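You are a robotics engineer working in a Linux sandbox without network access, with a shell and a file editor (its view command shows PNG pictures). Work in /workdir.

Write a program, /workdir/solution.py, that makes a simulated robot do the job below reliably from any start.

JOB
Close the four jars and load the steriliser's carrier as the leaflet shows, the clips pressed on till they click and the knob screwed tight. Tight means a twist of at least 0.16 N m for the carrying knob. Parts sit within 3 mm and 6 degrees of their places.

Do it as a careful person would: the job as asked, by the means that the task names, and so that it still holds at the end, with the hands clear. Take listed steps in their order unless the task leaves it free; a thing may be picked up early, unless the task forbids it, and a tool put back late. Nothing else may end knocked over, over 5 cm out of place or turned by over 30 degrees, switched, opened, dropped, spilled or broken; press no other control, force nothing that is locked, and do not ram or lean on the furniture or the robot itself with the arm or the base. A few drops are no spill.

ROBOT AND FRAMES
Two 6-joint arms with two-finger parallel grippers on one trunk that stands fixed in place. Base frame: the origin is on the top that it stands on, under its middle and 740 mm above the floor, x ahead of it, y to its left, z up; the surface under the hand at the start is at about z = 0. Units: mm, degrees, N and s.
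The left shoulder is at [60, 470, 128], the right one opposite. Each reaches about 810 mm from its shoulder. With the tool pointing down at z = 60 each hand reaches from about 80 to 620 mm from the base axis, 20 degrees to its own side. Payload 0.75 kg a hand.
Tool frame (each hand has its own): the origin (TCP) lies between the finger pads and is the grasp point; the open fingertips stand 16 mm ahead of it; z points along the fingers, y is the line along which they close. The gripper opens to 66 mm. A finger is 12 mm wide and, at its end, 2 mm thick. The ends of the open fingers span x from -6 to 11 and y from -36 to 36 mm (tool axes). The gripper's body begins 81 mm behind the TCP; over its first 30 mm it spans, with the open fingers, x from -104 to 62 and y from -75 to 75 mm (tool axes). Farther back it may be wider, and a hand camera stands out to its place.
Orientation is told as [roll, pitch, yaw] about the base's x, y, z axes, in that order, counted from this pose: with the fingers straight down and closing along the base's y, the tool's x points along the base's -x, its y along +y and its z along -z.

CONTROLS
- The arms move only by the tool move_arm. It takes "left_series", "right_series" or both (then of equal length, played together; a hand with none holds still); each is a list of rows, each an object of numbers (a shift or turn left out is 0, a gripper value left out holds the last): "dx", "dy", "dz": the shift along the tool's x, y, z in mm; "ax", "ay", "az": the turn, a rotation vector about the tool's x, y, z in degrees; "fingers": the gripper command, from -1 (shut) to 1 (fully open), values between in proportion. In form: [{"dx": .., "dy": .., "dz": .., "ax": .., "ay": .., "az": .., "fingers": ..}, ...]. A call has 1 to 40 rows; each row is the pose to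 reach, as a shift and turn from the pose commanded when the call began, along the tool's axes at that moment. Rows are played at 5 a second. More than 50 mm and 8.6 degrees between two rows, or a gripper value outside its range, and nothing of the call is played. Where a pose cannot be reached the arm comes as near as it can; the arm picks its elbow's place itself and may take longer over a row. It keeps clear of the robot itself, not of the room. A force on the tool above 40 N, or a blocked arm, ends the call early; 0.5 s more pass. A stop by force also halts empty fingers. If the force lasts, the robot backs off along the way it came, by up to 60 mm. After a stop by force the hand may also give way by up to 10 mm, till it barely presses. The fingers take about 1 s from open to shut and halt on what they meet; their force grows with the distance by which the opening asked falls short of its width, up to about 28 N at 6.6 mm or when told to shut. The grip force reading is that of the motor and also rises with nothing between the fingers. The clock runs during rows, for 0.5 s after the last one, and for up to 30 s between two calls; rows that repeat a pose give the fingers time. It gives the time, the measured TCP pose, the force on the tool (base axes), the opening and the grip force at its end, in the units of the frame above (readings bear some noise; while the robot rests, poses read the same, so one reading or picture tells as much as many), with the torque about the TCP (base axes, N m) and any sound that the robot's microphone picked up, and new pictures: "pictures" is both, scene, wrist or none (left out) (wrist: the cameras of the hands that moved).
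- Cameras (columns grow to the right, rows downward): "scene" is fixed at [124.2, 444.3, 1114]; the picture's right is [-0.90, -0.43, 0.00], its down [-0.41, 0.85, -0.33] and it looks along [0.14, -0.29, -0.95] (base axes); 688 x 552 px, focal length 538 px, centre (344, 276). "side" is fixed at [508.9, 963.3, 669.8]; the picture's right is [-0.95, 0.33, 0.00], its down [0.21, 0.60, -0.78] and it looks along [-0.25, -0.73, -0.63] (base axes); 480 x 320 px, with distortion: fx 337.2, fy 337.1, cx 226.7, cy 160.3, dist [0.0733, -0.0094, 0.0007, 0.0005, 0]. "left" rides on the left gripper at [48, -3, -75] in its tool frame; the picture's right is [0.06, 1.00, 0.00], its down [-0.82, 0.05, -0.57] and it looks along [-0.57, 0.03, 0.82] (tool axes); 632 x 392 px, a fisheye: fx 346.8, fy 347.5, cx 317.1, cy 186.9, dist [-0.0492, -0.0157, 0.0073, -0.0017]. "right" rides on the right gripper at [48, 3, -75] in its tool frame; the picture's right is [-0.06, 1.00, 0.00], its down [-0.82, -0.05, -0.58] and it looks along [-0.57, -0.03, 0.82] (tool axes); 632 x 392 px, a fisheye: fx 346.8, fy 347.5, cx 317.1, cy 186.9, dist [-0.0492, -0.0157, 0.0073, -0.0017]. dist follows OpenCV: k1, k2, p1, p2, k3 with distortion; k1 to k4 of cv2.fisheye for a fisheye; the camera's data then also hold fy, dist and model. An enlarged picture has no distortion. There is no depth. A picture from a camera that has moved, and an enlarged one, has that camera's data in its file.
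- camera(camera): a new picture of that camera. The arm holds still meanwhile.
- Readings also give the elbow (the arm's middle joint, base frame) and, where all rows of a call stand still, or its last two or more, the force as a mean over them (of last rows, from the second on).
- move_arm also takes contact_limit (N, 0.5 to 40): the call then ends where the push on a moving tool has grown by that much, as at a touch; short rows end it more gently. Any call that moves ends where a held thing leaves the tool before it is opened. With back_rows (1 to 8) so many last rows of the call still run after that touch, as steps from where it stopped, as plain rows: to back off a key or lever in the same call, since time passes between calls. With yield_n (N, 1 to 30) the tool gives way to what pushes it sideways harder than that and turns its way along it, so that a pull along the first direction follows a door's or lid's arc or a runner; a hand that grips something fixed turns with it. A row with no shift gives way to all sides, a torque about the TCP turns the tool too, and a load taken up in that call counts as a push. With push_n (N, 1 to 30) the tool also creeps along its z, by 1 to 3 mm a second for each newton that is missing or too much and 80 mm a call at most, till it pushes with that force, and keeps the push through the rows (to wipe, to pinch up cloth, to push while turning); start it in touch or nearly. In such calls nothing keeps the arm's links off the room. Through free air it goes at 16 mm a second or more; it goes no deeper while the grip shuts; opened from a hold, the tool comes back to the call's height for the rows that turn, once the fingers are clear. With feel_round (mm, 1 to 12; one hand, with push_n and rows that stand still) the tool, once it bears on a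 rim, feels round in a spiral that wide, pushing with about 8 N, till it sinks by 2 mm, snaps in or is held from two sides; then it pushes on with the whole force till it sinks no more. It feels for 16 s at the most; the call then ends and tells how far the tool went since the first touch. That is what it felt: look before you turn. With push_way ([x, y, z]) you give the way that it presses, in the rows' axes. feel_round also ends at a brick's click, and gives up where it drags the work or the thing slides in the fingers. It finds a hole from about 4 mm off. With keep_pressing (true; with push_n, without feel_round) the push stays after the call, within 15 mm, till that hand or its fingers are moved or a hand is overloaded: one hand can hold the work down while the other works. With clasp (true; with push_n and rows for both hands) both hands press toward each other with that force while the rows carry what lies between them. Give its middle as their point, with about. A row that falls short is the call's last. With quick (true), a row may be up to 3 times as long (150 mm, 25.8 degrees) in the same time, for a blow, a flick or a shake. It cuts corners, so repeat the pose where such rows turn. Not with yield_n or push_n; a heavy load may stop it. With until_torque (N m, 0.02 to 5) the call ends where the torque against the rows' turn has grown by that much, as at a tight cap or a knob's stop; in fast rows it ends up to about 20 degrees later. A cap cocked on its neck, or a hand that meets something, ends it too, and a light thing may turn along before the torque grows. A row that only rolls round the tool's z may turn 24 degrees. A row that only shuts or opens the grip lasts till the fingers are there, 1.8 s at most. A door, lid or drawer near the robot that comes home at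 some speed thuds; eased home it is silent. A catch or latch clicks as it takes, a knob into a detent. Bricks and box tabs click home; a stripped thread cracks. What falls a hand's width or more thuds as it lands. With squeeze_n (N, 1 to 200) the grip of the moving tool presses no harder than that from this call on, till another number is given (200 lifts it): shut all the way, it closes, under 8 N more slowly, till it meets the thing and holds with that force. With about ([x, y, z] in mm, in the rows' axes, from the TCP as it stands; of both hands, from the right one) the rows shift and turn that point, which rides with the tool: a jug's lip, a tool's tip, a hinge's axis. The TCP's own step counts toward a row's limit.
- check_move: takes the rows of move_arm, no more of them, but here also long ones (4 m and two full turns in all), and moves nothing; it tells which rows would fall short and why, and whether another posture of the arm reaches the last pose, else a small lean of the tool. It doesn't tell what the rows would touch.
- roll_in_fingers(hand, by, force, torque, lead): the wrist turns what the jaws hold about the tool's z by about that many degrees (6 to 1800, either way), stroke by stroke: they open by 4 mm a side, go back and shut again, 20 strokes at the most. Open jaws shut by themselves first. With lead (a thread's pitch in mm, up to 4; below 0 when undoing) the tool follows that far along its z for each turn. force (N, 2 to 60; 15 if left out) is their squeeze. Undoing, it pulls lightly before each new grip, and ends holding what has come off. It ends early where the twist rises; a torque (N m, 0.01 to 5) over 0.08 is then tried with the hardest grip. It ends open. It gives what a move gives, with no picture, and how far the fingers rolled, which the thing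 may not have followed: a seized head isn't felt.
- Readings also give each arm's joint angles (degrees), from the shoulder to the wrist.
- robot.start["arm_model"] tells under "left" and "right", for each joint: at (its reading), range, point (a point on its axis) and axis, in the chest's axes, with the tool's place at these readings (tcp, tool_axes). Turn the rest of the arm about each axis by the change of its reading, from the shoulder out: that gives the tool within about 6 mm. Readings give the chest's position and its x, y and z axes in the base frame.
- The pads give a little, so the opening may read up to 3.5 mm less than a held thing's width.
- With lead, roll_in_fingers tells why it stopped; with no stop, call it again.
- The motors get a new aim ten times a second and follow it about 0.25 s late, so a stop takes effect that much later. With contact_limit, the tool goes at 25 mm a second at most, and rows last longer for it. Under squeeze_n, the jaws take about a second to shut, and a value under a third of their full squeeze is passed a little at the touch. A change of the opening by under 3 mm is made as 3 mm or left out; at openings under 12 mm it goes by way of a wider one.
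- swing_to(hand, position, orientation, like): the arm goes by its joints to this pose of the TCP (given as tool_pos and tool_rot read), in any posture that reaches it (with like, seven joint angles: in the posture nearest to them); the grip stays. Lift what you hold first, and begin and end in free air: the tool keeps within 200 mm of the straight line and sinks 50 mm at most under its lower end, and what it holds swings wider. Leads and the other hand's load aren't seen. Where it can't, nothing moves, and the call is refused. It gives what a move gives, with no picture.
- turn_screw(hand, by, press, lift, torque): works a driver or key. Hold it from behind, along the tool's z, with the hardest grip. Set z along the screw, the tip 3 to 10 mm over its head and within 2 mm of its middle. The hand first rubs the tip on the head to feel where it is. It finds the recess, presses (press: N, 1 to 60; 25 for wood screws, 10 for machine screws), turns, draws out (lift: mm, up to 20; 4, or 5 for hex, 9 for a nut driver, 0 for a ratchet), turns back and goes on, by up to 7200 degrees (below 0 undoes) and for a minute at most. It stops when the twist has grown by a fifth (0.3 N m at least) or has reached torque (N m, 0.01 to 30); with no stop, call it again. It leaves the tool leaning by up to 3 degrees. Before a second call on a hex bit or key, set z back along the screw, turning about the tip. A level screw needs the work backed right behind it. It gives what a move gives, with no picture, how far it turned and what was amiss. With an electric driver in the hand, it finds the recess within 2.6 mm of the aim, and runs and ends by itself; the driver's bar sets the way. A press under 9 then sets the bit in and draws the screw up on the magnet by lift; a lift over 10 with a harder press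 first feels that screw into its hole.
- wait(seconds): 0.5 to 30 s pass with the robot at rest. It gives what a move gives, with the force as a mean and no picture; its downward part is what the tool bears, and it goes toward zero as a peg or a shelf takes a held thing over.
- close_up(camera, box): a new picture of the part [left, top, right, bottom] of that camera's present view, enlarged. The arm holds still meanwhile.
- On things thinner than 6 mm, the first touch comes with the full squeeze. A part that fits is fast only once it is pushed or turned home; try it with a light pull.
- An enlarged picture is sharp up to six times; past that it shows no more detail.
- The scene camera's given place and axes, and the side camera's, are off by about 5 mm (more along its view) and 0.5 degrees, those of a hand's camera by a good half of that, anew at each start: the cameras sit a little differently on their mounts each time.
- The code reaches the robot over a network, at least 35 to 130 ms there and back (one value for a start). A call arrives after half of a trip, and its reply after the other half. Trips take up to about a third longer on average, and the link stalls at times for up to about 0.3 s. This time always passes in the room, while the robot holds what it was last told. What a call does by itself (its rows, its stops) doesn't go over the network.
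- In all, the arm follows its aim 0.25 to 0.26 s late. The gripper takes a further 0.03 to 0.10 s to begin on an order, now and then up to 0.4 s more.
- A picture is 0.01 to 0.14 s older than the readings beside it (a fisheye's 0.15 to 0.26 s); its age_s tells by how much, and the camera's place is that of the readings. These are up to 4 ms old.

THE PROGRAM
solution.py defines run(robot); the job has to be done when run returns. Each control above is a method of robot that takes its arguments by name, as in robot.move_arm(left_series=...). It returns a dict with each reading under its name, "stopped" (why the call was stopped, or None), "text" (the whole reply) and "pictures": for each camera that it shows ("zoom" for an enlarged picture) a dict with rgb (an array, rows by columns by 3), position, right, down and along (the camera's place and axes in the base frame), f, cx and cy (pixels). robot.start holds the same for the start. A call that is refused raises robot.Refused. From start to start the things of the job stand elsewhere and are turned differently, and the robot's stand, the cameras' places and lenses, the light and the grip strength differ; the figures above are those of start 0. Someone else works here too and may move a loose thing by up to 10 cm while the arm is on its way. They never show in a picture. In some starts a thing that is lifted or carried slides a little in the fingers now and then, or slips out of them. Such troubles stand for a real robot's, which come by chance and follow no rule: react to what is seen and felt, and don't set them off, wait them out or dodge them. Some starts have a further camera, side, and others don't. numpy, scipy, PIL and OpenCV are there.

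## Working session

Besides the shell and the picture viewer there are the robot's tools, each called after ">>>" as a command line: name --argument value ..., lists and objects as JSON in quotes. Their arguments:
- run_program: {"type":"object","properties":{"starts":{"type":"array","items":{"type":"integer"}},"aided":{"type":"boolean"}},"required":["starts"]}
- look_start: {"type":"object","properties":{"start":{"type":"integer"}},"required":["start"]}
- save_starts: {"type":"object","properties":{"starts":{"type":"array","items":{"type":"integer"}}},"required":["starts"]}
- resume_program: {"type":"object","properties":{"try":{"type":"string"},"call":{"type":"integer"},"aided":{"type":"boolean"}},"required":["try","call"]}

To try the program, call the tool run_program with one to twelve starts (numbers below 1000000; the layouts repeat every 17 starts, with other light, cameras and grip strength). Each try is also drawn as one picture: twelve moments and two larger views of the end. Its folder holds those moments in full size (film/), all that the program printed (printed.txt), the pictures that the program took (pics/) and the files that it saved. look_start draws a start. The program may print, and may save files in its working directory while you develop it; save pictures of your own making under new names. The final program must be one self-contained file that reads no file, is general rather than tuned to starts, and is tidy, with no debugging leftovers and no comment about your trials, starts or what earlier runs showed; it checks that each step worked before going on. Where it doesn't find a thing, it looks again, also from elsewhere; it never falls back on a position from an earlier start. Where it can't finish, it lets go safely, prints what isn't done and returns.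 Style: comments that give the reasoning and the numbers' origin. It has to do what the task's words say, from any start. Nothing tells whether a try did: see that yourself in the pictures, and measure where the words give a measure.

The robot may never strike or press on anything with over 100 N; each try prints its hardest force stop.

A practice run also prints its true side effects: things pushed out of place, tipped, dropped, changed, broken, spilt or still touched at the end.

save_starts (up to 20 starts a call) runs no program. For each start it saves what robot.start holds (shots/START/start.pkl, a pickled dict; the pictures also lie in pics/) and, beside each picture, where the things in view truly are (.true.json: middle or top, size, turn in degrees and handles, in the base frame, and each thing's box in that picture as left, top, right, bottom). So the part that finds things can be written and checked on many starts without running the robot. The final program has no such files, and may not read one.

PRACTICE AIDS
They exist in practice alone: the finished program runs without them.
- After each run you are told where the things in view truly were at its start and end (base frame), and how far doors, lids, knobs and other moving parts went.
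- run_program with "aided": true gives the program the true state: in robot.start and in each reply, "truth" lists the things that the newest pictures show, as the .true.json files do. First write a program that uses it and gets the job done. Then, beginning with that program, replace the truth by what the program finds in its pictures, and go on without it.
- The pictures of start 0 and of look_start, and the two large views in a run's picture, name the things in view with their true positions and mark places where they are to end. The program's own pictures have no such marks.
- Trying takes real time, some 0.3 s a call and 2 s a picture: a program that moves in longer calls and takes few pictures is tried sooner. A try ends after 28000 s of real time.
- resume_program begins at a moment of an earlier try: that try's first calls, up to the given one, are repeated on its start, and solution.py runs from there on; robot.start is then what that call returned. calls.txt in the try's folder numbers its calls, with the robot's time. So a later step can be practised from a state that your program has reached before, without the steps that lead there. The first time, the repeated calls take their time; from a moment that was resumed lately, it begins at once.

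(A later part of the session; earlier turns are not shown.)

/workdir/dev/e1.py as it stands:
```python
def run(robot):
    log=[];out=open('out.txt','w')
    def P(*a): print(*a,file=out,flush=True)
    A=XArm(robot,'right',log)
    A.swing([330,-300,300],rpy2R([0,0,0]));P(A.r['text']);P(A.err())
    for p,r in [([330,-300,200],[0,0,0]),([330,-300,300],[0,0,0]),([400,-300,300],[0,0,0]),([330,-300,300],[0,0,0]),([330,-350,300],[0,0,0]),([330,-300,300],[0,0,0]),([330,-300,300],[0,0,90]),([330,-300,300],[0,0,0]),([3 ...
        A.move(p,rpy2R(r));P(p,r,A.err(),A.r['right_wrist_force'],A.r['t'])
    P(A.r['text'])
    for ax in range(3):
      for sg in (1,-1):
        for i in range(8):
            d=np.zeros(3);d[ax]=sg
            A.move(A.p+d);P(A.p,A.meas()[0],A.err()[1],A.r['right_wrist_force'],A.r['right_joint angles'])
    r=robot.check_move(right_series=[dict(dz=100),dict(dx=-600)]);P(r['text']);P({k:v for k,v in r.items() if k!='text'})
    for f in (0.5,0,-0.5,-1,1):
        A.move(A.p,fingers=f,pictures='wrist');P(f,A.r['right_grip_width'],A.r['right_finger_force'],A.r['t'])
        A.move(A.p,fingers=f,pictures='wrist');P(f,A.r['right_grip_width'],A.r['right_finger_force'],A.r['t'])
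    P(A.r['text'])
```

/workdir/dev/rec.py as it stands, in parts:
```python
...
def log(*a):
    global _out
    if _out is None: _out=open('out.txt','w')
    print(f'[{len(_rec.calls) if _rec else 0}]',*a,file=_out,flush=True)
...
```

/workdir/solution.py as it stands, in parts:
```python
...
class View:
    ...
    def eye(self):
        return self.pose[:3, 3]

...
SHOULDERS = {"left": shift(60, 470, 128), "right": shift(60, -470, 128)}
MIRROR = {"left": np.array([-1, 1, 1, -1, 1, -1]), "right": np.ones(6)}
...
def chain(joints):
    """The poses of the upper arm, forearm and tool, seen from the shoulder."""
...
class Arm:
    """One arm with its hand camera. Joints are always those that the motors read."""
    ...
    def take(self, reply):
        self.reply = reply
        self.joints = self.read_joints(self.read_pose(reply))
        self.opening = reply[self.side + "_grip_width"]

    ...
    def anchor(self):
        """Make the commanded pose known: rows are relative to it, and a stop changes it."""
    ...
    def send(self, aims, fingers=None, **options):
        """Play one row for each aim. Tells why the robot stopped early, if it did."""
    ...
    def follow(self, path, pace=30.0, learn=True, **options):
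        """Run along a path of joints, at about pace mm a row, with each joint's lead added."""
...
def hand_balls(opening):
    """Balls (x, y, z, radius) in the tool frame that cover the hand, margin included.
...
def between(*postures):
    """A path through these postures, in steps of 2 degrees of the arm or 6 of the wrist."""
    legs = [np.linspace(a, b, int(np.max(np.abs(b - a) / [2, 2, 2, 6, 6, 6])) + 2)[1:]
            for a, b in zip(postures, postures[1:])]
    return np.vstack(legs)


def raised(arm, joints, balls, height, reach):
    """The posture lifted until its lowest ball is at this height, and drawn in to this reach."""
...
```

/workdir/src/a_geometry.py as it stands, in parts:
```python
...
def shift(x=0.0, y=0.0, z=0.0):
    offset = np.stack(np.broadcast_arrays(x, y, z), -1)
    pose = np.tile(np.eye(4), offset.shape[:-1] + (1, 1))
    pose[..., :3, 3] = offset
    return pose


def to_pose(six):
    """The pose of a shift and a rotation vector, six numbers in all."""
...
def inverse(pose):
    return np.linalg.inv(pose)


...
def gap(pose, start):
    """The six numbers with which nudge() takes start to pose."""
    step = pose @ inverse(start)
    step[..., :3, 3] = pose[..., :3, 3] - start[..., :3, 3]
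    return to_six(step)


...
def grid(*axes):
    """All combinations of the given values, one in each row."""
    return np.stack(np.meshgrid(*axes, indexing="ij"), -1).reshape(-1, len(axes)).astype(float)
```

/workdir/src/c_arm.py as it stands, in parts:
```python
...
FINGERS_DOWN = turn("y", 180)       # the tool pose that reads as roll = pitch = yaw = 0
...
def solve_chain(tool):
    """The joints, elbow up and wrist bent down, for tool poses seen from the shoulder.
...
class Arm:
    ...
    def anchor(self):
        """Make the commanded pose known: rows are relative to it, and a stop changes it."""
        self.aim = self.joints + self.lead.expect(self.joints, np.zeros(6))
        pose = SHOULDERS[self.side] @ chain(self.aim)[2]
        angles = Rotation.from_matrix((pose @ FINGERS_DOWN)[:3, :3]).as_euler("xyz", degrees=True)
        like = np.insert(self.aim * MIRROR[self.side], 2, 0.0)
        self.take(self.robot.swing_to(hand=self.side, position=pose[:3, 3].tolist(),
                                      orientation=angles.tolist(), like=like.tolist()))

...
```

```bash
cd /workdir; cat runs/008_start11/out.txt | sed 's/  */ /g' | cut -c1-150
```

```text
[1] ['right_elbow: [69.0, -465.8, 434.1]', 'chest position: [-0.2, -0.1, 128.1]', 'chest axes: [[1.0, 0.0, 0.0], [0.0, 1.0, 0.0], [0.0, 0.0, 1.0]]']
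[3] joints [0]
[4] 3 [ 2.83 0.51 0.58 -0.08 -0.18 0.16] [ 2.8 0.5 0.6 0. -0.1 0. ] [3.5, 2.4, 3.9]
[5] 2.5 [ 2.74 0.53 0.6 -0.13 -0.15 -0.03] [ 2.8 0.5 0.7 -0.1 -0.2 -0.1] [0.8, -0.2, 1.1]
[6] 2 [ 2.24 0.47 0.74 -0.24 -0.27 -0.16] [ 2.3 0.5 0.7 -0.2 -0.2 -0.1] [1.4, 1.1, 1.7]
[7] 1.6 [ 1.93 0.46 0.75 -0.26 -0.29 -0.07] [ 1.9 0.5 0.7 -0.2 -0.2 -0.1] [-1.5, 0.3, 0.5]
[8] 1.2 [ 1.37 0.5 0.64 -0.14 -0.17 0. ] [ 1.3 0.5 0.7 -0.1 -0.2 -0.1] [1.4, 1.4, 3.0]
[9] 0.9 [ 1.2 0.52 0.62 -0.24 -0.14 0.03] [ 1.2 0.5 0.7 -0.2 -0.2 0. ] [-4.3, -1.6, -4.0]
[10] 0.6 [ 0.77 0.46 0.76 -0.23 -0.21 -0.02] [ 0.8 0.5 0.7 -0.2 -0.1 -0.1] [-3.5, -0.4, -2.7]
[11] 0.4 [ 0.44 0.48 0.71 -0.1 -0.13 -0.02] [ 0.5 0.5 0.7 -0.1 -0.1 0. ] [-3.2, -0.9, -2.1]
[12] 0.2 [ 0.18 0.5 0.67 0.01 -0.12 -0.07] [ 0.2 0.5 0.7 0. -0.1 0. ] [-4.6, -0.6, -3.6]
[13] 0.1 [ 0.13 0.5 0.65 -0. -0.11 -0.02] [ 0.1 0.5 0.7 0. -0.1 -0.1] [-2.0, -0.2, -1.2]
[14] 0 [ 0.08 0.45 0.71 0.01 -0.12 -0.07] [ 0.1 0.5 0.7 0. -0.1 -0.1] [-2.7, -1.0, -1.2]
[15] -0.1 [ 0.05 0.47 0.65 -0.14 -0.09 0.19] [ 0. 0.5 0.7 -0.1 -0.1 0.1] [-2.0, -0.6, -0.9]
[16] -0.2 [-0. 0.47 0.68 -0.13 -0.1 0.15] [ 0. 0.5 0.7 -0.2 -0.1 0.2] [-1.9, -0.5, -0.3]
[17] 0.2 [ 0.13 0.51 0.6 -0.23 -0.04 0.18] [ 0.1 0.5 0.7 -0.2 -0.1 0.2] [-5.3, -3.1, -5.7]
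[18] 0.6 [ 0.5 0.53 0.61 -0.25 -0.08 0.24] [ 0.5 0.5 0.7 -0.3 -0.1 0.2] [-3.0, 0.0, -1.2]
[19] 1 [ 0.78 0.51 0.63 -0.11 -0.08 0.03] [ 0.8 0.5 0.6 -0.1 -0.1 0. ] [-2.1, -0.6, -0.6]
[20] 1.3 [ 1.16 0.5 0.61 -0.15 -0.08 0.21] [ 1.2 0.6 0.6 -0.2 -0.1 0.2] [-3.0, -1.2, -1.2]
[21] 1.6 [ 1.32 0.58 0.57 0.01 -0.04 0.09] [ 1.4 0.6 0.6 0. -0.1 0.1] [3.2, 1.1, 2.2]
[22] 1.8 [ 1.65 0.58 0.56 -0.09 0.01 0.12] [ 1.7 0.6 0.6 -0.1 -0.1 0.1] [3.3, 1.5, 2.6]
[23] 1.9 [ 1.8 0.52 0.64 -0.16 0.09 0.19] [ 1.8 0.6 0.6 -0.2 0.1 0.1] [-5.1, -1.8, -4.8]
[24] 2 [ 1.95 0.52 0.64 -0.28 0.05 0.12] [ 1.9 0.6 0.6 -0.2 0.1 0.1] [-1.0, -1.5, -1.1]
[25] 2.1 [ 2.02 0.51 0.65 -0.27 0.05 0.09] [ 2. 0.6 0.6 -0.2 0.1 0.1] [-6.9, -1.9, -5.2]
[26] 0 [-0. 0.5 0.66 -0. 0.11 -0.1 ] [ 0. 0.5 0.6 0. 0.2 -0.1] [-6.1, -2.2, -6.0]
[27] wait [ 0.03 0.51 0.64 -0.17 -0.03 -0.11]
[27] joints [1]
[28] 3 [-0.04 2.89 0.67 -0.14 -0.02 -0.07] [ 0. 2.9 0.7 -0.1 -0.1 -0.2] [-2.5, -1.0, 0.6]
[29] 2.5 [-0.02 2.99 0.6 -0. 0.02 -0.13] [ 0. 3. 0.7 0. -0.1 -0.2] [-0.7, -0.3, 0.1]
[30] 2 [-0.02 3.02 0.55 -0.1 0.08 -0.12] [ 0. 3. 0.7 -0.1 0. -0.1] [-0.7, 0.0, -1.5]
[31] 1.6 [-0.01 2.94 0.64 -0. 0.04 -0.11] [ 0. 2.9 0.7 0. 0. -0.1] [8.4, 3.8, 3.4]
[32] 1.2 [ 0.04 2.67 0.61 -0.21 0.08 -0.09] [ 0. 2.7 0.7 -0.1 0.1 -0.1] [10.0, 2.9, 2.6]
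[33] 0.9 [ 0.03 2.56 0.66 -0.14 0.01 -0.11] [ 0. 2.6 0.7 -0.1 0.1 -0.1] [3.8, 0.7, -2.2]
[34] 0.6 [-0.01 2.15 0.76 -0.05 -0.02 -0.16] [ 0. 2.2 0.7 -0.1 0.1 -0.1] [6.0, 2.4, -0.5]
[35] 0.4 [ 0. 1.98 0.53 -0.02 0.17 -0.12] [ 0. 2. 0.6 0. 0.1 -0.1] [5.3, 3.5, 0.6]
[36] 0.2 [ 0.01 1.97 0.45 -0.02 0.24 -0.1 ] [ 0. 1.9 0.6 0. 0.1 -0.1] [-0.1, -0.2, -6.0]
[37] 0.1 [ 0.03 1.91 0.49 0.01 0.35 -0.06] [ 0. 1.9 0.5 0. 0.3 -0.1] [0.2, 0.0, -5.8]
[38] 0 [ 0.03 1.86 0.35 -0.06 0.36 -0.06] [ 0. 1.9 0.3 0. 0.4 -0.1] [0.3, 0.2, -5.5]
[39] -0.1 [-0.03 1.87 0.17 -0.18 0.48 -0.12] [ 0. 1.9 0.2 -0.2 0.4 -0.1] [0.7, 1.0, -4.4]
[40] -0.2 [-0. 1.71 0.21 -0.15 0.38 -0.12] [ 0. 1.8 0.2 -0.2 0.4 -0.1] [3.1, 1.3, -2.9]
[41] 0.2 [ 0.01 1.69 0.19 -0.15 0.18 -0.05] [ 0. 1.7 0.2 -0.2 0.2 -0.1] [10.0, 4.6, 5.0]
[42] 0.6 [ 0.01 1.7 0.18 -0.05 0.15 -0.04] [ 0. 1.7 0.2 0. 0.1 -0.1] [7.2, 2.4, 5.1]
[43] 1 [ 0.02 1.7 0.23 -0.18 0.04 -0.07] [ 0. 1.7 0.3 -0.2 0. -0.1] [-1.6, -0.9, -0.1]
[44] 1.3 [ 0.01 1.74 0.38 -0.2 -0.17 -0.01] [ 0. 1.8 0.4 -0.2 -0.2 -0.1] [-6.0, -2.6, -2.5]
[45] 1.6 [-0.01 1.85 0.38 -0.22 -0.05 -0.01] [ 0. 1.8 0.4 -0.3 0. 0. ] [-1.8, -1.1, 1.7]
[46] 1.8 [ 0. 2.19 0.42 -0.09 -0.06 0.03] [ 0. 2.2 0.4 -0.1 0. 0. ] [-6.0, -2.2, -3.7]
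[47] 1.9 [ 0.04 2.28 0.42 -0.16 -0.04 0.07] [ 0. 2.3 0.4 -0.1 0. 0. ] [-5.7, -0.9, -3.2]
[48] 2 [ 0.04 2.28 0.45 -0.16 -0.06 0.07] [ 0. 2.3 0.4 -0.1 0. 0. ] [0.0, -0.4, 2.6]
[49] 2.1 [ 0.02 2.33 0.41 -0.16 -0.07 0.05] [ 0. 2.3 0.4 -0.1 -0.1 0. ] [3.5, 2.2, 5.3]
[50] 0 [ 0. 1.73 0.35 -0.01 0.12 0.05] [0. 1.7 0.4 0. 0.1 0. ] [4.2, 2.9, -2.6]
[51] wait [ 0.01 1.67 0.29 -0.01 0.23 0.08]
[51] joints [2]
[52] 3 [-0.02 1.33 2.9 -0.03 0.21 0.03] [0. 1.3 2.9 0. 0.2 0. ] [9.1, 2.9, 4.5]
[53] 2.5 [-0.04 1.29 2.91 -0.19 0.41 0.04] [ 0. 1.3 2.9 -0.2 0.4 0. ] [2.5, 1.6, -1.8]
[54] 2 [-0.03 1.34 2.79 -0.16 0.26 0.02] [ 0. 1.3 2.9 -0.2 0.2 0. ] [4.2, 1.3, 0.0]
[55] 1.6 [ 0.01 1.26 2.71 -0.14 0.19 0.04] [ 0. 1.3 2.7 -0.1 0.2 0. ] [-0.9, 0.3, -4.8]
[56] 1.2 [-0.02 1.29 2.31 -0.13 0.02 0.06] [ 0. 1.3 2.4 -0.1 0. 0. ] [2.7, 0.4, -2.0]
[57] 0.9 [ 0.01 1.24 2.02 -0.08 -0.08 0.07] [ 0. 1.3 2. -0.1 -0.1 0. ] [-1.7, 0.2, -4.9]
[58] 0.6 [-0.03 1.21 1.8 -0.01 0.04 0.04] [0. 1.2 1.8 0. 0. 0. ] [4.4, 0.9, -0.6]
[59] 0.4 [-0.02 1.21 1.27 0. 0.03 0.03] [0. 1.2 1.3 0. 0. 0. ] [-2.2, -0.3, -6.4]
[60] 0.2 [-0.01 1.19 1.16 -0.25 -0.19 0.07] [ 0. 1.2 1.2 -0.2 -0.2 0. ] [3.8, 1.7, -0.3]
[61] 0.1 [-0.02 1.16 1.17 -0.15 -0.21 0.06] [ 0. 1.2 1.2 -0.2 -0.2 0. ] [1.5, 0.7, -1.8]
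[62] 0 [ 0.03 1.13 0.71 -0.23 0.09 0.15] [ 0. 1.2 0.7 -0.2 0.1 0.1] [-3.0, -0.4, -5.9]
[63] -0.1 [-0.02 1.12 0.71 -0.12 0.08 0.1 ] [ 0. 1.2 0.7 -0.1 0.1 0.1] [-2.8, -0.7, -6.3]
[64] -0.2 [-0. 1.11 0.67 -0.03 0.09 0.12] [0. 1.2 0.7 0. 0.1 0.1] [0.6, -0.4, -2.1]
[65] 0.2 [ 0.01 1.1 0.68 -0.06 -0.25 0.17] [ 0. 1.1 0.7 0. -0.2 0.1] [7.3, 2.3, 4.5]
[66] 0.6 [ 0.04 1.15 1.13 -0.25 -0.36 0.18] [ 0. 1.1 1.2 -0.2 -0.4 0.1] [9.8, 3.7, 5.6]
[67] 1 [ 0. 1.13 1.55 -0.01 -0.42 0.16] [ 0. 1.1 1.6 0. -0.4 0.1] [10.8, 4.2, 5.1]
[68] 1.3 [ 0.03 1.12 1.56 -0.17 -0.26 0.21] [ 0. 1.1 1.6 -0.1 -0.3 0.1] [4.9, 1.0, 1.9]
[69] 1.6 [-0. 1.13 1.84 -0.14 -0.22 0.1 ] [ 0. 1.1 1.9 -0.1 -0.3 0.1] [7.8, 3.0, 5.6]
[70] 1.8 [ 0.01 1.1 1.94 -0.26 -0.27 0.2 ] [ 0. 1.1 2. -0.2 -0.3 0.1] [7.4, 2.1, 3.9]
[71] 1.9 [ 0.02 1.04 2.23 -0.28 -0.28 0.22] [ 0. 1.1 2.2 -0.2 -0.3 0.1] [7.7, 3.0, 5.5]
[72] 2 [-0.02 1.03 2.42 -0.24 -0.37 0.17] [ 0. 1.1 2.4 -0.2 -0.3 0.1] [10.2, 3.7, 5.5]
[73] 2.1 [-0.01 1.09 2.34 0.07 -0.18 -0.07] [ 0. 1.1 2.4 0. -0.2 -0.1] [2.7, 1.2, 0.5]
[74] 0 [ 0.04 1.04 0.7 -0.13 0.09 -0.04] [ 0. 1. 0.7 -0.1 0.1 -0.2] [-6.5, -1.8, -5.5]
[75] wait [ 0.02 1.02 0.48 -0.06 0.21 -0.04]
[75] joints [3, 4, 5]
[76] 3 [0.02 1.02 0.45 2.63 2.78 3.05] [0. 1. 0.5 2.7 2.7 3. ] [-1.3, -0.3, -2.0]
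[77] 2.5 [0.02 1.01 0.46 2.7 2.58 2.49] [0. 1. 0.5 2.7 2.6 2.5] [4.3, 2.0, 2.4]
[78] 2 [-0.02 1.02 0.48 2.08 2.38 2.41] [0. 1. 0.5 2. 2.4 2.4] [-0.2, -0.3, -1.0]
[79] 1.6 [0.01 1.02 0.45 1.93 1.61 1.51] [0. 1. 0.5 1.9 1.6 1.5] [5.1, 1.7, 3.3]
[80] 1.2 [0.02 0.95 0.58 1.21 1.16 1.54] [0. 1. 0.5 1.3 1.2 1.4] [6.5, 1.9, 3.5]
[81] 0.9 [0.06 0.95 0.6 1.13 0.77 0.96] [0. 1. 0.6 1.2 0.8 0.8] [9.3, 3.5, 5.2]
[82] 0.6 [0.06 0.96 0.64 0.47 0.43 0.91] [0. 1. 0.6 0.5 0.5 0.8] [5.5, 1.0, 4.0]
[83] 0.4 [0.04 0.95 0.65 0.47 0.43 0.9 ] [0. 1. 0.6 0.5 0.5 0.8] [4.7, 2.1, 2.5]
[84] 0.2 [-0.01 0.91 0.67 0.48 0.27 0.3 ] [0. 1. 0.6 0.5 0.3 0.3] [2.5, 1.4, 0.5]
[85] 0.1 [-0.01 0.91 0.65 0.48 0.29 0.3 ] [0. 1. 0.6 0.5 0.3 0.3] [-2.8, -0.2, -3.2]
[86] 0 [ 0.02 1.01 0.49 -0.2 0.04 0.41] [ 0. 1. 0.6 -0.2 0. 0.3] [6.2, 2.4, 3.2]
[87] -0.1 [ 0.02 0.93 0.6 -0.24 -0.09 0.39] [ 0. 1. 0.6 -0.2 0. 0.3] [4.5, 1.7, 2.7]
[88] -0.2 [ 0.02 0.93 0.6 -0.24 -0.09 0.39] [ 0. 1. 0.6 -0.2 -0.1 0.3] [3.8, 2.1, 2.3]
[89] 0.2 [ 0. 0.86 0.71 0.02 -0.14 0.07] [ 0. 0.9 0.6 0.1 -0.1 0. ] [2.4, 1.7, 0.1]
[90] 0.6 [-0.02 0.94 0.58 0.26 0.37 0.49] [0. 0.9 0.6 0.3 0.4 0.5] [0.7, 0.4, -2.2]
[91] 1 [0.06 0.87 0.62 0.52 0.88 0.82] [0. 0.9 0.6 0.6 0.9 0.7] [0.7, 1.0, -3.8]
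[92] 1.3 [-0.03 0.88 0.58 0.72 1.33 1.46] [0. 0.9 0.6 0.7 1.3 1.4] [-1.8, -0.9, -4.6]
[93] 1.6 [-0.01 0.86 0.64 1.4 1.35 1.47] [0. 0.9 0.6 1.4 1.4 1.5] [-1.2, -0.2, -3.0]
[94] 1.8 [-0.03 0.89 0.54 1.51 1.69 1.54] [0. 0.9 0.6 1.5 1.7 1.6] [-3.4, -0.4, -3.6]
[95] 1.9 [-0.02 0.91 0.49 1.55 1.81 1.58] [0. 0.9 0.6 1.6 1.8 1.6] [-2.5, -1.7, -3.8]
[96] 2 [-0.01 0.94 0.42 1.66 1.88 1.72] [0. 0.9 0.6 1.7 1.8 1.7] [0.0, 0.0, -1.2]
[97] 2.1 [-0. 0.9 0.48 1.87 1.88 1.76] [0. 0.9 0.6 1.9 1.9 1.7] [1.2, -0.5, -0.2]
[98] 0 [-0.03 0.88 0.53 0.24 0.28 0.05] [0. 0.9 0.5 0.2 0.3 0.1] [-0.5, -0.4, -0.6]
[99] wait [ 0.02 0.91 0.42 -0.04 0.22 0.16]
[100] dither 0 [ 0.06 1.05 0.77 -0.11 -0.38 0.18]
[101] dither 0 [ 0.06 0.51 0.76 -0.18 0.21 0.18]
[102] dither 1 [ 0.22 0.87 0.5 -0.14 0.03 0.42]
[103] dither 1 [ 0.03 1.01 0.29 -0.04 0.18 -0.05]
[104] dither 2 [-0.13 0.91 0.81 -0.02 -0.21 -0.17]
[105] dither 2 [ 0.06 0.53 1.06 -0.01 -0.01 -0.04]
[107] ['right_elbow: [22.1, -448.1, 431.0]', 'chest position: [-0.2, -0.1, 128.1]', 'chest axes: [[1.0, 0.0, 0.0], [0.0, 1.0, 0.0], [0.0, 0.0, 1.0]]']
[109] joints [1, 2]
[110] 3 [ 0.2 3.08 3.06 -0.19 -0.05 0.05] [ 0.2 3.1 3. -0.2 -0.1 0.1] [1.3, -1.1, 3.2]
[111] 2.5 [ 0.23 3.07 3.15 -0.26 -0.01 0.08] [ 0.2 3.1 3.1 -0.2 0. 0.1] [-5.5, 2.0, -3.4]
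[112] 2 [ 0.23 3.11 2.81 -0.1 0.12 0.1 ] [ 0.2 3.1 2.8 -0.1 0.2 0.1] [-3.2, 0.9, -5.2]
[113] 1.6 [ 0.18 3.1 2.49 -0.1 0.15 0.05] [0.1 3.1 2.5 0. 0.1 0.1] [4.9, -0.9, -0.8]
[114] 1.2 [ 0.17 2.94 2.06 -0.24 0.06 -0. ] [ 0.1 3. 2. -0.2 0.1 0.1] [1.4, -0.1, -6.2]
[115] 0.9 [ 0.16 2.69 1.57 -0.18 0.12 0.08] [ 0.1 2.7 1.6 -0.1 0.1 0.1] [2.6, -0.4, -3.3]
[116] 0.6 [ 0.13 2.42 1.37 -0.15 0.06 0.03] [ 0.1 2.5 1.4 -0.1 0.1 0.1] [1.5, -0.3, -4.4]
[117] 0.4 [ 0.18 2.32 1.07 -0.2 0.04 0.05] [ 0.1 2.3 1.1 -0.1 0.1 0.1] [0.1, -0.7, -6.4]
[118] 0.2 [ 0.13 1.92 1.04 -0.14 0.04 -0. ] [ 0.1 2. 1. -0.1 0.1 0.1] [1.7, -0.1, -5.3]
[119] 0.1 [ 0.13 1.5 1.01 -0.11 -0.04 -0.04] [ 0.1 1.5 1. -0.1 0. 0.1] [6.4, -2.5, 1.1]
[120] 0 [ 0.14 1.5 0.95 -0.14 -0. 0.07] [ 0.1 1.5 1. -0.1 0. 0.1] [-0.1, 1.6, -5.0]
[121] -0.1 [ 0.12 1.43 0.88 -0.14 0.07 -0.04] [ 0.1 1.5 0.9 -0.1 0.1 0.1] [3.1, -0.8, -2.8]
[122] -0.2 [ 0.15 1.26 0.79 -0.12 -0.13 0.04] [ 0.1 1.2 0.9 -0.1 -0.2 0.1] [5.4, -2.7, -0.1]
[123] 0.2 [ 0.14 1.17 0.94 -0.11 -0.43 0.07] [ 0.1 1.2 0.9 -0.1 -0.4 0.1] [10.0, -3.7, 5.8]
[124] 0.6 [ 0.12 1.2 0.91 -0.14 -0.28 -0.03] [ 0.1 1.2 1. -0.2 -0.3 0.1] [4.7, -1.4, 4.0]
[125] 1 [ 0.07 1.26 1.15 -0.09 -0.17 -0.03] [ 0.1 1.2 1.3 -0.1 -0.2 0.1] [1.1, -0.4, 3.9]
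[126] 1.3 [ 0.11 1.34 1.75 -0.12 -0.32 -0. ] [ 0.1 1.4 1.7 -0.1 -0.2 0.1] [0.0, 0.2, 3.7]
[127] 1.6 [ 0.13 1.64 1.97 -0.15 -0.31 0.04] [ 0.1 1.7 2. -0.1 -0.2 0.1] [0.1, 0.3, 3.8]
[128] 1.8 [ 0.1 2.06 1.94 -0.14 -0.15 -0.04] [ 0.1 2.1 2. -0.1 -0.2 0.1] [-1.1, 0.0, 2.4]
[129] 1.9 [ 0.12 2.14 2.12 -0.18 -0.18 -0.02] [ 0.1 2.2 2.1 -0.1 -0.1 0.1] [0.2, 0.1, 1.0]
[130] 2 [ 0.09 2.15 2.24 -0.1 -0.13 -0.02] [ 0.1 2.2 2.2 -0.1 -0.1 0.1] [2.0, 0.4, 3.5]
[131] 2.1 [ 0.04 2.3 2.39 -0.09 -0.1 -0.06] [ 0.1 2.3 2.4 -0.1 -0.1 0.1] [-0.6, 0.0, 1.7]
[132] 0 [ 0.1 1.59 1. -0.19 -0. 0.04] [ 0.1 1.6 1. -0.2 0. 0.1] [0.4, -0.5, -4.6]
[133] wait [ 0.12 1.52 0.84 -0.26 0.04 0.05]
[134] dither 0 [ 0.18 1.25 0.51 -0.19 0.33 0.36]
[135] dither 0 [ 0.06 0.55 1.03 -0.15 -0. 0.15]
[136] dither 1 [ 0.07 0.96 0.34 -0.08 -0.09 0.24]
[137] dither 1 [ 0.08 0.81 0.33 -0.25 0.15 0.17]
[138] dither 2 [ 0.09 0.89 0.64 -0.15 -0.19 0.24]
[139] dither 2 [ 0.29 0.87 0.58 -0.19 0.09 0.39]
[140] real time 85 cpu 1
```

```bash
cd /workdir; cat > dev/e5.py <<'E'
def run(robot):
    side='right'
    a=Arm(robot,side);s=1
    q0=np.array([s*20,8,68,10,90,20.])
    a.anchor()
    J=lambda:np.array(a.reply[side+'_joint angles'])[[0,1,3,4,5,6]]*MIRROR[side]-q0
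    def show(t): log(t,J(),np.array(a.reply[side+'_tool_pos'])-(SHOULDERS[side]@chain(q0)[2])[:3,3])
    def go(q,n=1): a.send(np.tile(q,(n,1)))
    a.follow(between(a.joints,raised(a,a.joints,hand_balls(66),260,600),q0));go(q0);show('go')
    for k in range(6): a.take(robot.wait(seconds=.5));show('wait')
    for k in range(3): a.take(robot.wait(seconds=5));show('wait5')
    for k in range(8): go(q0);show('same')
    for k in range(2): go(q0,10);show('same10')
    go(q0+3,2);show('+3');go(q0);show('back')
    for k in range(6): a.take(robot.wait(seconds=.5));show('wait')
    go(q0-3,2);show('-3');go(q0);show('back')
    for k in range(6): a.take(robot.wait(seconds=.5));show('wait')
    for n in (1,2,4,8,16):
      for rep in range(2):
        for sg in (1,-1):
            go(q0+3*sg,2);a.send(np.linspace(q0+3*sg,q0,n+1)[1:]);show(f'ramp {n} {sg}')
    a.follow(between(a.joints,np.array([-s*30,-20,100,0,100,0.])))
E
cat src/[a-d]_*.py dev/e5.py dev/rec.py > solution.py
```

```text
(no output)
```

>>> run_program --starts '[11]'

```text
start 11: the program ran to its end; ended at 38 s after 23 calls; force stops 0; side effects: none; picture: runs/009_start11/film.png
truly, at the start (base frame, mm): jar carrier middle [390.0, -50.0, 74.0], turned -90.0 degrees; cherry jar middle [284.0, 204.0, 41.0], turned 57.0 degrees; rubber seal middle [195.0, -242.0, 18.0], turned -169.0 degrees; glass lid middle [187.0, -109.0, 9.0], turned 163.0 degrees; bean jar middle [325.0, 102.0, 41.0], turned -92.0 degrees; rubber seal middle [211.0, -325.0, 18.0], turned -169.0 degrees; glass lid middle [351.0, 435.0, 9.0], turned -137.0 degrees; mirabelle jar middle [207.0, 348.0, 41.0], turned -136.0 degrees; rubber seal middle [227.0, -407.0, 18.0], turned -169.0 degrees; glass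 lid middle [428.0, 152.0, 9.0], turned -131.0 degrees; damson jar middle [446.0, 255.0, 41.0], turned 152.0 degrees; rubber seal middle [243.0, -490.0, 18.0], turned -169.0 degrees; glass lid middle [159.0, 46.0, 9.0], turned 54.0 degrees; preserving thermometer middle [581.0, -211.0, 98.0], turned -120.0 degrees; spring clip middle [627.0, -89.0, 7.0], turned 13.0 degrees; spring clip middle [615.0, -319.0, 7.0], turned -162.0 degrees
truly, at the end (base frame, mm): jar carrier middle [390.0, -50.0, 74.0], turned -90.0 degrees; cherry jar middle [284.0, 204.0, 41.0], turned 57.0 degrees; rubber seal middle [195.0, -242.0, 18.0], turned -169.0 degrees; glass lid middle [187.0, -109.0, 9.0], turned 163.0 degrees; bean jar middle [325.0, 102.0, 41.0], turned -92.0 degrees; rubber seal middle [211.0, -325.0, 18.0], turned -169.0 degrees; glass lid middle [351.0, 435.0, 9.0], turned -137.0 degrees; mirabelle jar middle [207.0, 348.0, 41.0], turned -136.0 degrees; rubber seal middle [227.0, -407.0, 18.0], turned -169.0 degrees; glass lid middle [428.0, 152.0, 9.0], turned -131.0 degrees; damson jar middle [446.0, 255.0, 41.0], turned 152.0 degrees; rubber seal middle [243.0, -490.0, 18.0], turned -169.0 degrees; glass lid middle [159.0, 46.0, 9.0], turned 54.0 degrees; preserving thermometer middle [581.0, -211.0, 98.0], turned -120.0 degrees; spring clip middle [627.0, -89.0, 7.0], turned 13.0 degrees; spring clip middle [615.0, -319.0, 7.0], turned -162.0 degrees
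           ~~~~~~~~~~~~~~~~~~~^^^^^^^^^^^^^^^^^^^^^^^^^^^^^^^^^^^^^^^^^^^^
  File "solution.py", line 579, in g
    try: r=f(**k)
           ~^^^^^
           ~~~~~~~~~~~~^^
Refused: row 1 steps farther than a row can; nothing moved
```

```bash
cd /workdir; cat runs/009_start11/out.txt | cut -c1-150
```

```text
[3] go [ 0.1  0.5  0.6 -0.2  0.5  0.3] [-1.68 -0.74 -7.56]
[4] wait [ 0.1  0.5  0.6 -0.2  0.5  0.3] [-1.38 -0.34 -7.46]
[5] wait [ 0.1  0.5  0.5 -0.2  0.5  0.3] [-1.28 -0.24 -7.26]
[6] wait [ 0.1  0.5  0.5 -0.2  0.5  0.3] [-1.08 -0.24 -7.16]
[7] wait [ 0.1  0.5  0.5 -0.2  0.5  0.3] [-0.98 -0.24 -7.06]
[8] wait [ 0.1  0.5  0.4 -0.2  0.5  0.3] [-0.88 -0.24 -6.96]
[9] wait [ 0.1  0.6  0.4 -0.2  0.5  0.3] [-0.78 -0.44 -6.86]
[10] wait5 [ 0.1  0.6  0.3 -0.2  0.5  0.3] [-0.28 -0.34 -6.66]
[11] wait5 [ 0.1  0.7  0.2 -0.2  0.5  0.3] [-0.08 -0.04 -6.46]
[12] wait5 [ 0.1  0.7  0.2 -0.2  0.4  0.3] [ 0.12  0.06 -6.56]
[13] same [ 0.1  0.7  0.2 -0.2  0.4  0.3] [ 0.12  0.06 -6.56]
[14] same [ 0.   0.7  0.2 -0.2  0.4  0.3] [ 0.22  0.06 -6.56]
[15] same [ 0.   0.7  0.2 -0.2  0.4  0.3] [ 0.22  0.06 -6.56]
[16] same [ 0.   0.7  0.2 -0.2  0.4  0.3] [ 0.22  0.06 -6.56]
[17] same [ 0.   0.7  0.2 -0.2  0.4  0.3] [ 0.22  0.06 -6.66]
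[18] same [ 0.   0.7  0.2 -0.2  0.4  0.3] [ 0.32  0.06 -6.66]
[19] same [ 0.   0.7  0.2 -0.2  0.4  0.3] [ 0.32  0.06 -6.66]
[20] same [ 0.   0.7  0.2 -0.2  0.4  0.3] [ 0.32  0.06 -6.66]
[21] same10 [ 0.   0.7  0.2 -0.2  0.4  0.3] [ 0.42  0.06 -6.66]
[22] same10 [ 0.   0.8  0.2 -0.2  0.4  0.3] [ 0.42  0.06 -6.76]
[23] REFUSED move_arm row 1 steps farther than a row can; nothing moved
[23] Traceback (most recent call last):
  File "solution.py", line 595, in run
    try: _run(_rec)
         ~~~~^^^^^^
  File "solution.py", line 554, in run
    go(q0+3,2);show('+3');go(q0);show('back')
    ~~^^^^^^^^
  File "solution.py", line 548, in go
    def go(q,n=1): a.send(np.tile(q,(n,1)))
                   ~~~~~~^^^^^^^^^^^^^^^^^^
  File "solution.py", line 363, in send
    self.take(self.robot.move_arm(**{self.side + "_series": rows}, **options))
              ~~~~~~~~~~~~~~~~~~~^^^^^^^^^^^^^^^^^^^^^^^^^^^^^^^^^^^^^^^^^^^^
  File "solution.py", line 579, in g
    try: r=f(**k)
           ~^^^^^
           ~~~~~~~~~~~~^^
Refused: row 1 steps farther than a row can; nothing moved

[23] real time 22 cpu 1
```

```bash
cd /workdir; cat > dev/e5.py <<'E'
def run(robot):
    side='right'
    a=Arm(robot,side);s=1
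    q0=np.array([s*20,8,68,10,90,20.])
    a.anchor()
    J=lambda:np.array(a.reply[side+'_joint angles'])[[0,1,3,4,5,6]]*MIRROR[side]-q0
    def show(t): log(t,J(),np.array(a.reply[side+'_tool_pos'])-(SHOULDERS[side]@chain(q0)[2])[:3,3])
    def go(q,n=1): a.send(np.tile(q,(n,1)))
    a.follow(between(a.joints,raised(a,a.joints,hand_balls(66),260,600),q0));go(q0);show('go')
    for j in (5,4):
        for d in np.r_[np.arange(1,14),np.arange(12,2,-1)]*.12: go(q0+np.eye(6)[j]*d);show(f'{j} {d:.2f}')
        go(q0)
    for n in (1,3,8):
      for rep in range(2):
        for sg in (1,-1):
            a.send(np.linspace(q0,q0+3*sg,4)[1:]);a.send(np.linspace(q0+3*sg,q0,n+2)[1:]);show(f'ramp {n} {sg}')
    a.follow(between(a.joints,np.array([-s*30,-20,100,0,100,0.])))
E
cat src/[a-d]_*.py dev/e5.py dev/rec.py > solution.py
```

```text
(no output)
```

>>> run_program --starts '[11]'

```text
start 11: the program ran to its end; ended at 78 s after 76 calls; force stops 0; side effects: none; picture: runs/010_start11/film.png
truly, at the start (base frame, mm): jar carrier middle [390.0, -50.0, 74.0], turned -90.0 degrees; cherry jar middle [284.0, 204.0, 41.0], turned 57.0 degrees; rubber seal middle [195.0, -242.0, 18.0], turned -169.0 degrees; glass lid middle [187.0, -109.0, 9.0], turned 163.0 degrees; bean jar middle [325.0, 102.0, 41.0], turned -92.0 degrees; rubber seal middle [211.0, -325.0, 18.0], turned -169.0 degrees; glass lid middle [351.0, 435.0, 9.0], turned -137.0 degrees; mirabelle jar middle [207.0, 348.0, 41.0], turned -136.0 degrees; rubber seal middle [227.0, -407.0, 18.0], turned -169.0 degrees; glass lid middle [428.0, 152.0, 9.0], turned -131.0 degrees; damson jar middle [446.0, 255.0, 41.0], turned 152.0 degrees; rubber seal middle [243.0, -490.0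, 18.0], turned -169.0 degrees; glass lid middle [159.0, 46.0, 9.0], turned 54.0 degrees; preserving thermometer middle [581.0, -211.0, 98.0], turned -120.0 degrees; spring clip middle [627.0, -89.0, 7.0], turned 13.0 degrees; spring clip middle [615.0, -319.0, 7.0], turned -162.0 degrees
truly, at the end (base frame, mm): jar carrier middle [390.0, -50.0, 74.0], turned -90.0 degrees; cherry jar middle [284.0, 204.0, 41.0], turned 57.0 degrees; rubber seal middle [195.0, -242.0, 18.0], turned -169.0 degrees; glass lid middle [187.0, -109.0, 9.0], turned 163.0 degrees; bean jar middle [325.0, 102.0, 41.0], turned -92.0 degrees; rubber seal middle [211.0, -325.0, 18.0], turned -169.0 degrees; glass lid middle [351.0, 435.0, 9.0], turned -137.0 degrees; mirabelle jar middle [207.0, 348.0, 41.0], turned -136.0 degrees; rubber seal middle [227.0, -407.0, 18.0], turned -169.0 degrees; glass lid middle [428.0, 152.0, 9.0], turned -131.0 degrees; damson jar middle [446.0, 255.0, 41.0], turned 152.0 degrees; rubber seal middle [243.0, -490.0, 18.0], turned -169.0 degrees; glass lid middle [159.0, 46.0, 9.0], turned 54.0 degrees; preserving thermometer middle [581.0, -211.0, 98.0], turned -120.0 degrees; spring clip middle [627.0, -89.0, 7.0], turned 13.0 degrees; spring clip middle [615.0, -319.0, 7.0], turned -162.0 degrees
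```

```bash
cd /workdir; cat runs/010_start11/out.txt | cut -c1-150
```

```text
[3] go [ 0.2  0.5  0.5 -0.3  0.5  0.3] [-1.38 -0.34 -6.96]
[4] 5 0.12 [ 0.2  0.5  0.5 -0.3  0.4  0.3] [-1.28 -0.34 -6.86]
[5] 5 0.24 [ 0.2  0.5  0.5 -0.3  0.3  0.3] [-0.68  0.06 -6.66]
[6] 5 0.36 [ 0.2  0.5  0.5 -0.2  0.3  0.3] [-0.48  0.06 -6.66]
[7] 5 0.48 [ 0.2  0.5  0.5 -0.2  0.3  0.3] [-0.48  0.06 -6.66]
[8] 5 0.60 [ 0.2  0.5  0.5 -0.2  0.3  0.6] [-0.48  0.36 -6.56]
[9] 5 0.72 [ 0.1  0.5  0.4 -0.2  0.3  0.6] [-0.48  0.36 -6.56]
[10] 5 0.84 [ 0.1  0.5  0.4 -0.2  0.3  0.6] [-0.38  0.36 -6.56]
[11] 5 0.96 [ 0.1  0.5  0.4 -0.2  0.3  0.6] [-0.38  0.36 -6.46]
[12] 5 1.08 [0.  0.5 0.4 0.  0.3 0.7] [-0.28 -0.24 -6.36]
[13] 5 1.20 [0.  0.6 0.4 0.  0.3 0.8] [-0.18 -0.14 -6.46]
[14] 5 1.32 [0.  0.6 0.4 0.  0.3 0.8] [-0.08 -0.14 -6.46]
[15] 5 1.44 [0.  0.6 0.4 0.1 0.2 1. ] [ 0.12  0.26 -6.36]
[16] 5 1.56 [ 0.   0.6  0.4 -0.2  0.2  1.4] [ 0.42 -0.44 -6.76]
[17] 5 1.44 [ 0.   0.6  0.4 -0.2  0.2  1.4] [ 0.42 -0.44 -6.76]
[18] 5 1.32 [ 0.   0.6  0.4 -0.2  0.2  1.4] [ 0.42 -0.44 -6.86]
[19] 5 1.20 [ 0.   0.6  0.4 -0.2  0.2  1.4] [ 0.42 -0.44 -6.96]
[20] 5 1.08 [ 0.   0.6  0.4 -0.2  0.2  1.1] [ 0.32 -0.54 -6.96]
[21] 5 0.96 [ 0.   0.6  0.4 -0.2  0.2  1.1] [ 0.32 -0.54 -6.96]
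[22] 5 0.84 [ 0.   0.6  0.4 -0.2  0.2  1.1] [ 0.32 -0.54 -6.86]
[23] 5 0.72 [ 0.   0.6  0.4 -0.2  0.2  1.1] [ 0.32 -0.54 -6.86]
[24] 5 0.60 [ 0.   0.6  0.4 -0.2  0.3  0.8] [ 0.32 -0.54 -6.86]
[25] 5 0.48 [ 0.   0.6  0.4 -0.2  0.3  0.8] [ 0.32 -0.54 -6.76]
[26] 5 0.36 [ 0.   0.6  0.3 -0.2  0.3  0.8] [ 0.32 -0.54 -6.76]
[28] 4 0.12 [ 0.   0.6  0.3 -0.3  0.   0.4] [ 1.42 -0.24 -6.46]
[29] 4 0.24 [ 0.   0.6  0.3 -0.3  0.   0.4] [ 1.32 -0.24 -6.56]
[30] 4 0.36 [ 0.   0.6  0.5 -0.3  0.   0.4] [ 1.02 -0.54 -7.56]
[31] 4 0.48 [ 0.   0.6  0.6 -0.3  0.6  0.4] [-1.08 -0.94 -8.36]
[32] 4 0.60 [ 0.   0.6  0.5 -0.3  0.6  0.3] [-1.08 -0.84 -8.26]
[33] 4 0.72 [ 0.   0.6  0.5 -0.3  0.6  0.3] [-1.18 -0.84 -8.26]
[34] 4 0.84 [ 0.   0.6  0.5 -0.3  0.6  0.3] [-1.18 -0.84 -8.16]
[35] 4 0.96 [ 0.   0.6  0.5 -0.3  0.6  0.3] [-1.18 -0.84 -8.16]
[36] 4 1.08 [ 0.1  0.6  0.5 -0.3  0.6  0.3] [-1.18 -0.84 -8.16]
[37] 4 1.20 [ 0.1  0.6  0.4 -0.3  1.3  0.3] [-3.08 -1.64 -8.06]
[38] 4 1.32 [ 0.1  0.6  0.4 -0.3  1.3  0.3] [-3.08 -1.64 -7.96]
[39] 4 1.44 [ 0.1  0.6  0.4 -0.3  1.3  0.3] [-3.08 -1.54 -7.86]
[40] 4 1.56 [ 0.1  0.6  0.4 -0.3  1.3  0.3] [-3.08 -1.54 -7.96]
[41] 4 1.44 [ 0.1  0.6  0.4 -0.3  1.3  0.3] [-3.08 -1.54 -7.96]
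[42] 4 1.32 [ 0.1  0.6  0.4 -0.3  1.3  0.3] [-3.08 -1.54 -8.06]
[43] 4 1.20 [ 0.1  0.6  0.4 -0.3  1.3  0.3] [-3.08 -1.54 -8.06]
[44] 4 1.08 [ 0.1  0.6  0.4 -0.3  1.3  0.3] [-3.08 -1.54 -7.96]
[45] 4 0.96 [ 0.1  0.6  0.4 -0.3  1.3  0.3] [-3.08 -1.54 -7.96]
[46] 4 0.84 [ 0.1  0.6  0.4  0.   1.  -0.1] [-2.38 -0.44 -7.66]
[47] 4 0.72 [ 0.1  0.6  0.4  0.   1.  -0.1] [-2.38 -0.44 -7.76]
[48] 4 0.60 [ 0.1  0.7  0.4  0.   1.  -0.1] [-2.38 -0.44 -7.76]
[49] 4 0.48 [ 0.1  0.7  0.4 -0.1  0.7 -0.1] [-1.08 -0.54 -7.46]
[50] 4 0.36 [ 0.1  0.7  0.4 -0.1  0.7 -0.1] [-1.08 -0.54 -7.46]
[53] ramp 1 1 [ 0.1  1.   2.1  0.3 -0.4  0.1] [ -1.18   1.16 -19.26]
[55] ramp 1 -1 [-0.1  0.1  0.3 -0.2 -0.4 -0.3] [ 1.52 -1.34 -2.66]
[57] ramp 1 1 [0.1 2.2 0.  0.  0.8 0. ] [  3.02   1.56 -16.76]
[59] ramp 1 -1 [ 0.   0.3  0.  -0.3 -0.1 -0.3] [ 1.52 -0.54 -1.96]
[61] ramp 3 1 [0.1 1.7 0.9 0.1 0.3 0.2] [  1.52   1.66 -18.16]
[63] ramp 3 -1 [ 0.   0.6 -0.4 -0.4  0.2 -0.1] [ 2.22 -0.64 -2.06]
[65] ramp 3 1 [0.2 1.6 1.  0.1 0.1 0.2] [  1.02   2.36 -18.46]
[67] ramp 3 -1 [-0.2  0.6 -0.5 -0.2  0.3 -0.2] [ 2.82 -1.44 -1.16]
[69] ramp 8 1 [ 0.3  1.8  0.5 -0.2  0.5  0.2] [  1.32   1.96 -17.36]
[71] ramp 8 -1 [-0.2  0.4  0.  -0.2  0.1 -0.2] [ 1.62 -1.64 -3.06]
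[73] ramp 8 1 [0.3 1.9 0.3 0.  0.6 0.4] [  1.82   2.76 -17.06]
[75] ramp 8 -1 [-0.2  0.6 -0.3 -0.1  0.2 -0.1] [ 2.12 -1.54 -2.76]
[76] real time 45 cpu 1
```

```bash
cd /workdir; cat > dev/t8.py <<'E'
import pickle,glob,sys
exec(''.join(open(f).read() for f in sorted(glob.glob('/workdir/src/[abc]_*.py'))))
np.set_printoptions(suppress=True,precision=2,linewidth=200)
import matplotlib;matplotlib.use('Agg');import matplotlib.pyplot as plt
st,calls,_=pickle.load(open(sys.argv[1]+'/rec.pkl','rb'))
side='right';q0=np.array([20,8,68,10,90,20.])
def pose(p,r):
    T=shift(*p);T[:3,:3]=Rotation.from_euler('xyz',r,degrees=True).as_matrix();return T@FINGERS_DOWN
rows=[]
for n,k,r in calls:
    if n=='swing_to':
        if k['hand']!=side: break
        cmd=pose(k['position'],k['orientation'])
    elif n=='move_arm':
        w=k[side+'_series'][-1];cmd=cmd@to_pose([w[x] for x in('dx','dy','dz','ax','ay','az')])
    q=np.array(r[side+'_joint angles'])[[0,1,3,4,5,6]];a=solve_chain(inverse(SHOULDERS[side])@cmd)
    J=np.array([gap(chain(q+np.eye(6)[j]*.01)[2],chain(q)[2])*100 for j in range(6)]);J[:,:3]*=180/np.pi/1000
    tau=J@np.r_[r[side+'_wrist_force'],r[side+'_wrist_torque']]
    rows.append(np.r_[a-q0,q-q0,-tau])
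rows=np.array(rows)[2:int(sys.argv[2])]
fig,ax=plt.subplots(6,1,figsize=(16,15))
for j in range(6):
    e=rows[:,j]-rows[:,6+j];t=rows[:,12+j];kp=[2,2,2,.5,.5,.3][j];c=np.polyfit(e,t,1);print(j,c)
    ax[j].plot(rows[:,j],'k.-');ax[j].plot(rows[:,6+j],'b.-');ax[j].plot(t/c[0]+rows[:,6+j]-c[1]/c[0],'r.-');ax[j].grid()
plt.tight_layout();plt.savefig('/tmp/p.png',dpi=80)
print(rows[:50,12:])
E
python3 dev/t8.py runs/010_start11 52
```

```text
Traceback (most recent call last):
  File "/workdir/dev/t8.py", line 4, in <module>
    import matplotlib;matplotlib.use('Agg');import matplotlib.pyplot as plt
    ^^^^^^^^^^^^^^^^^
ModuleNotFoundError: No module named 'matplotlib'
```

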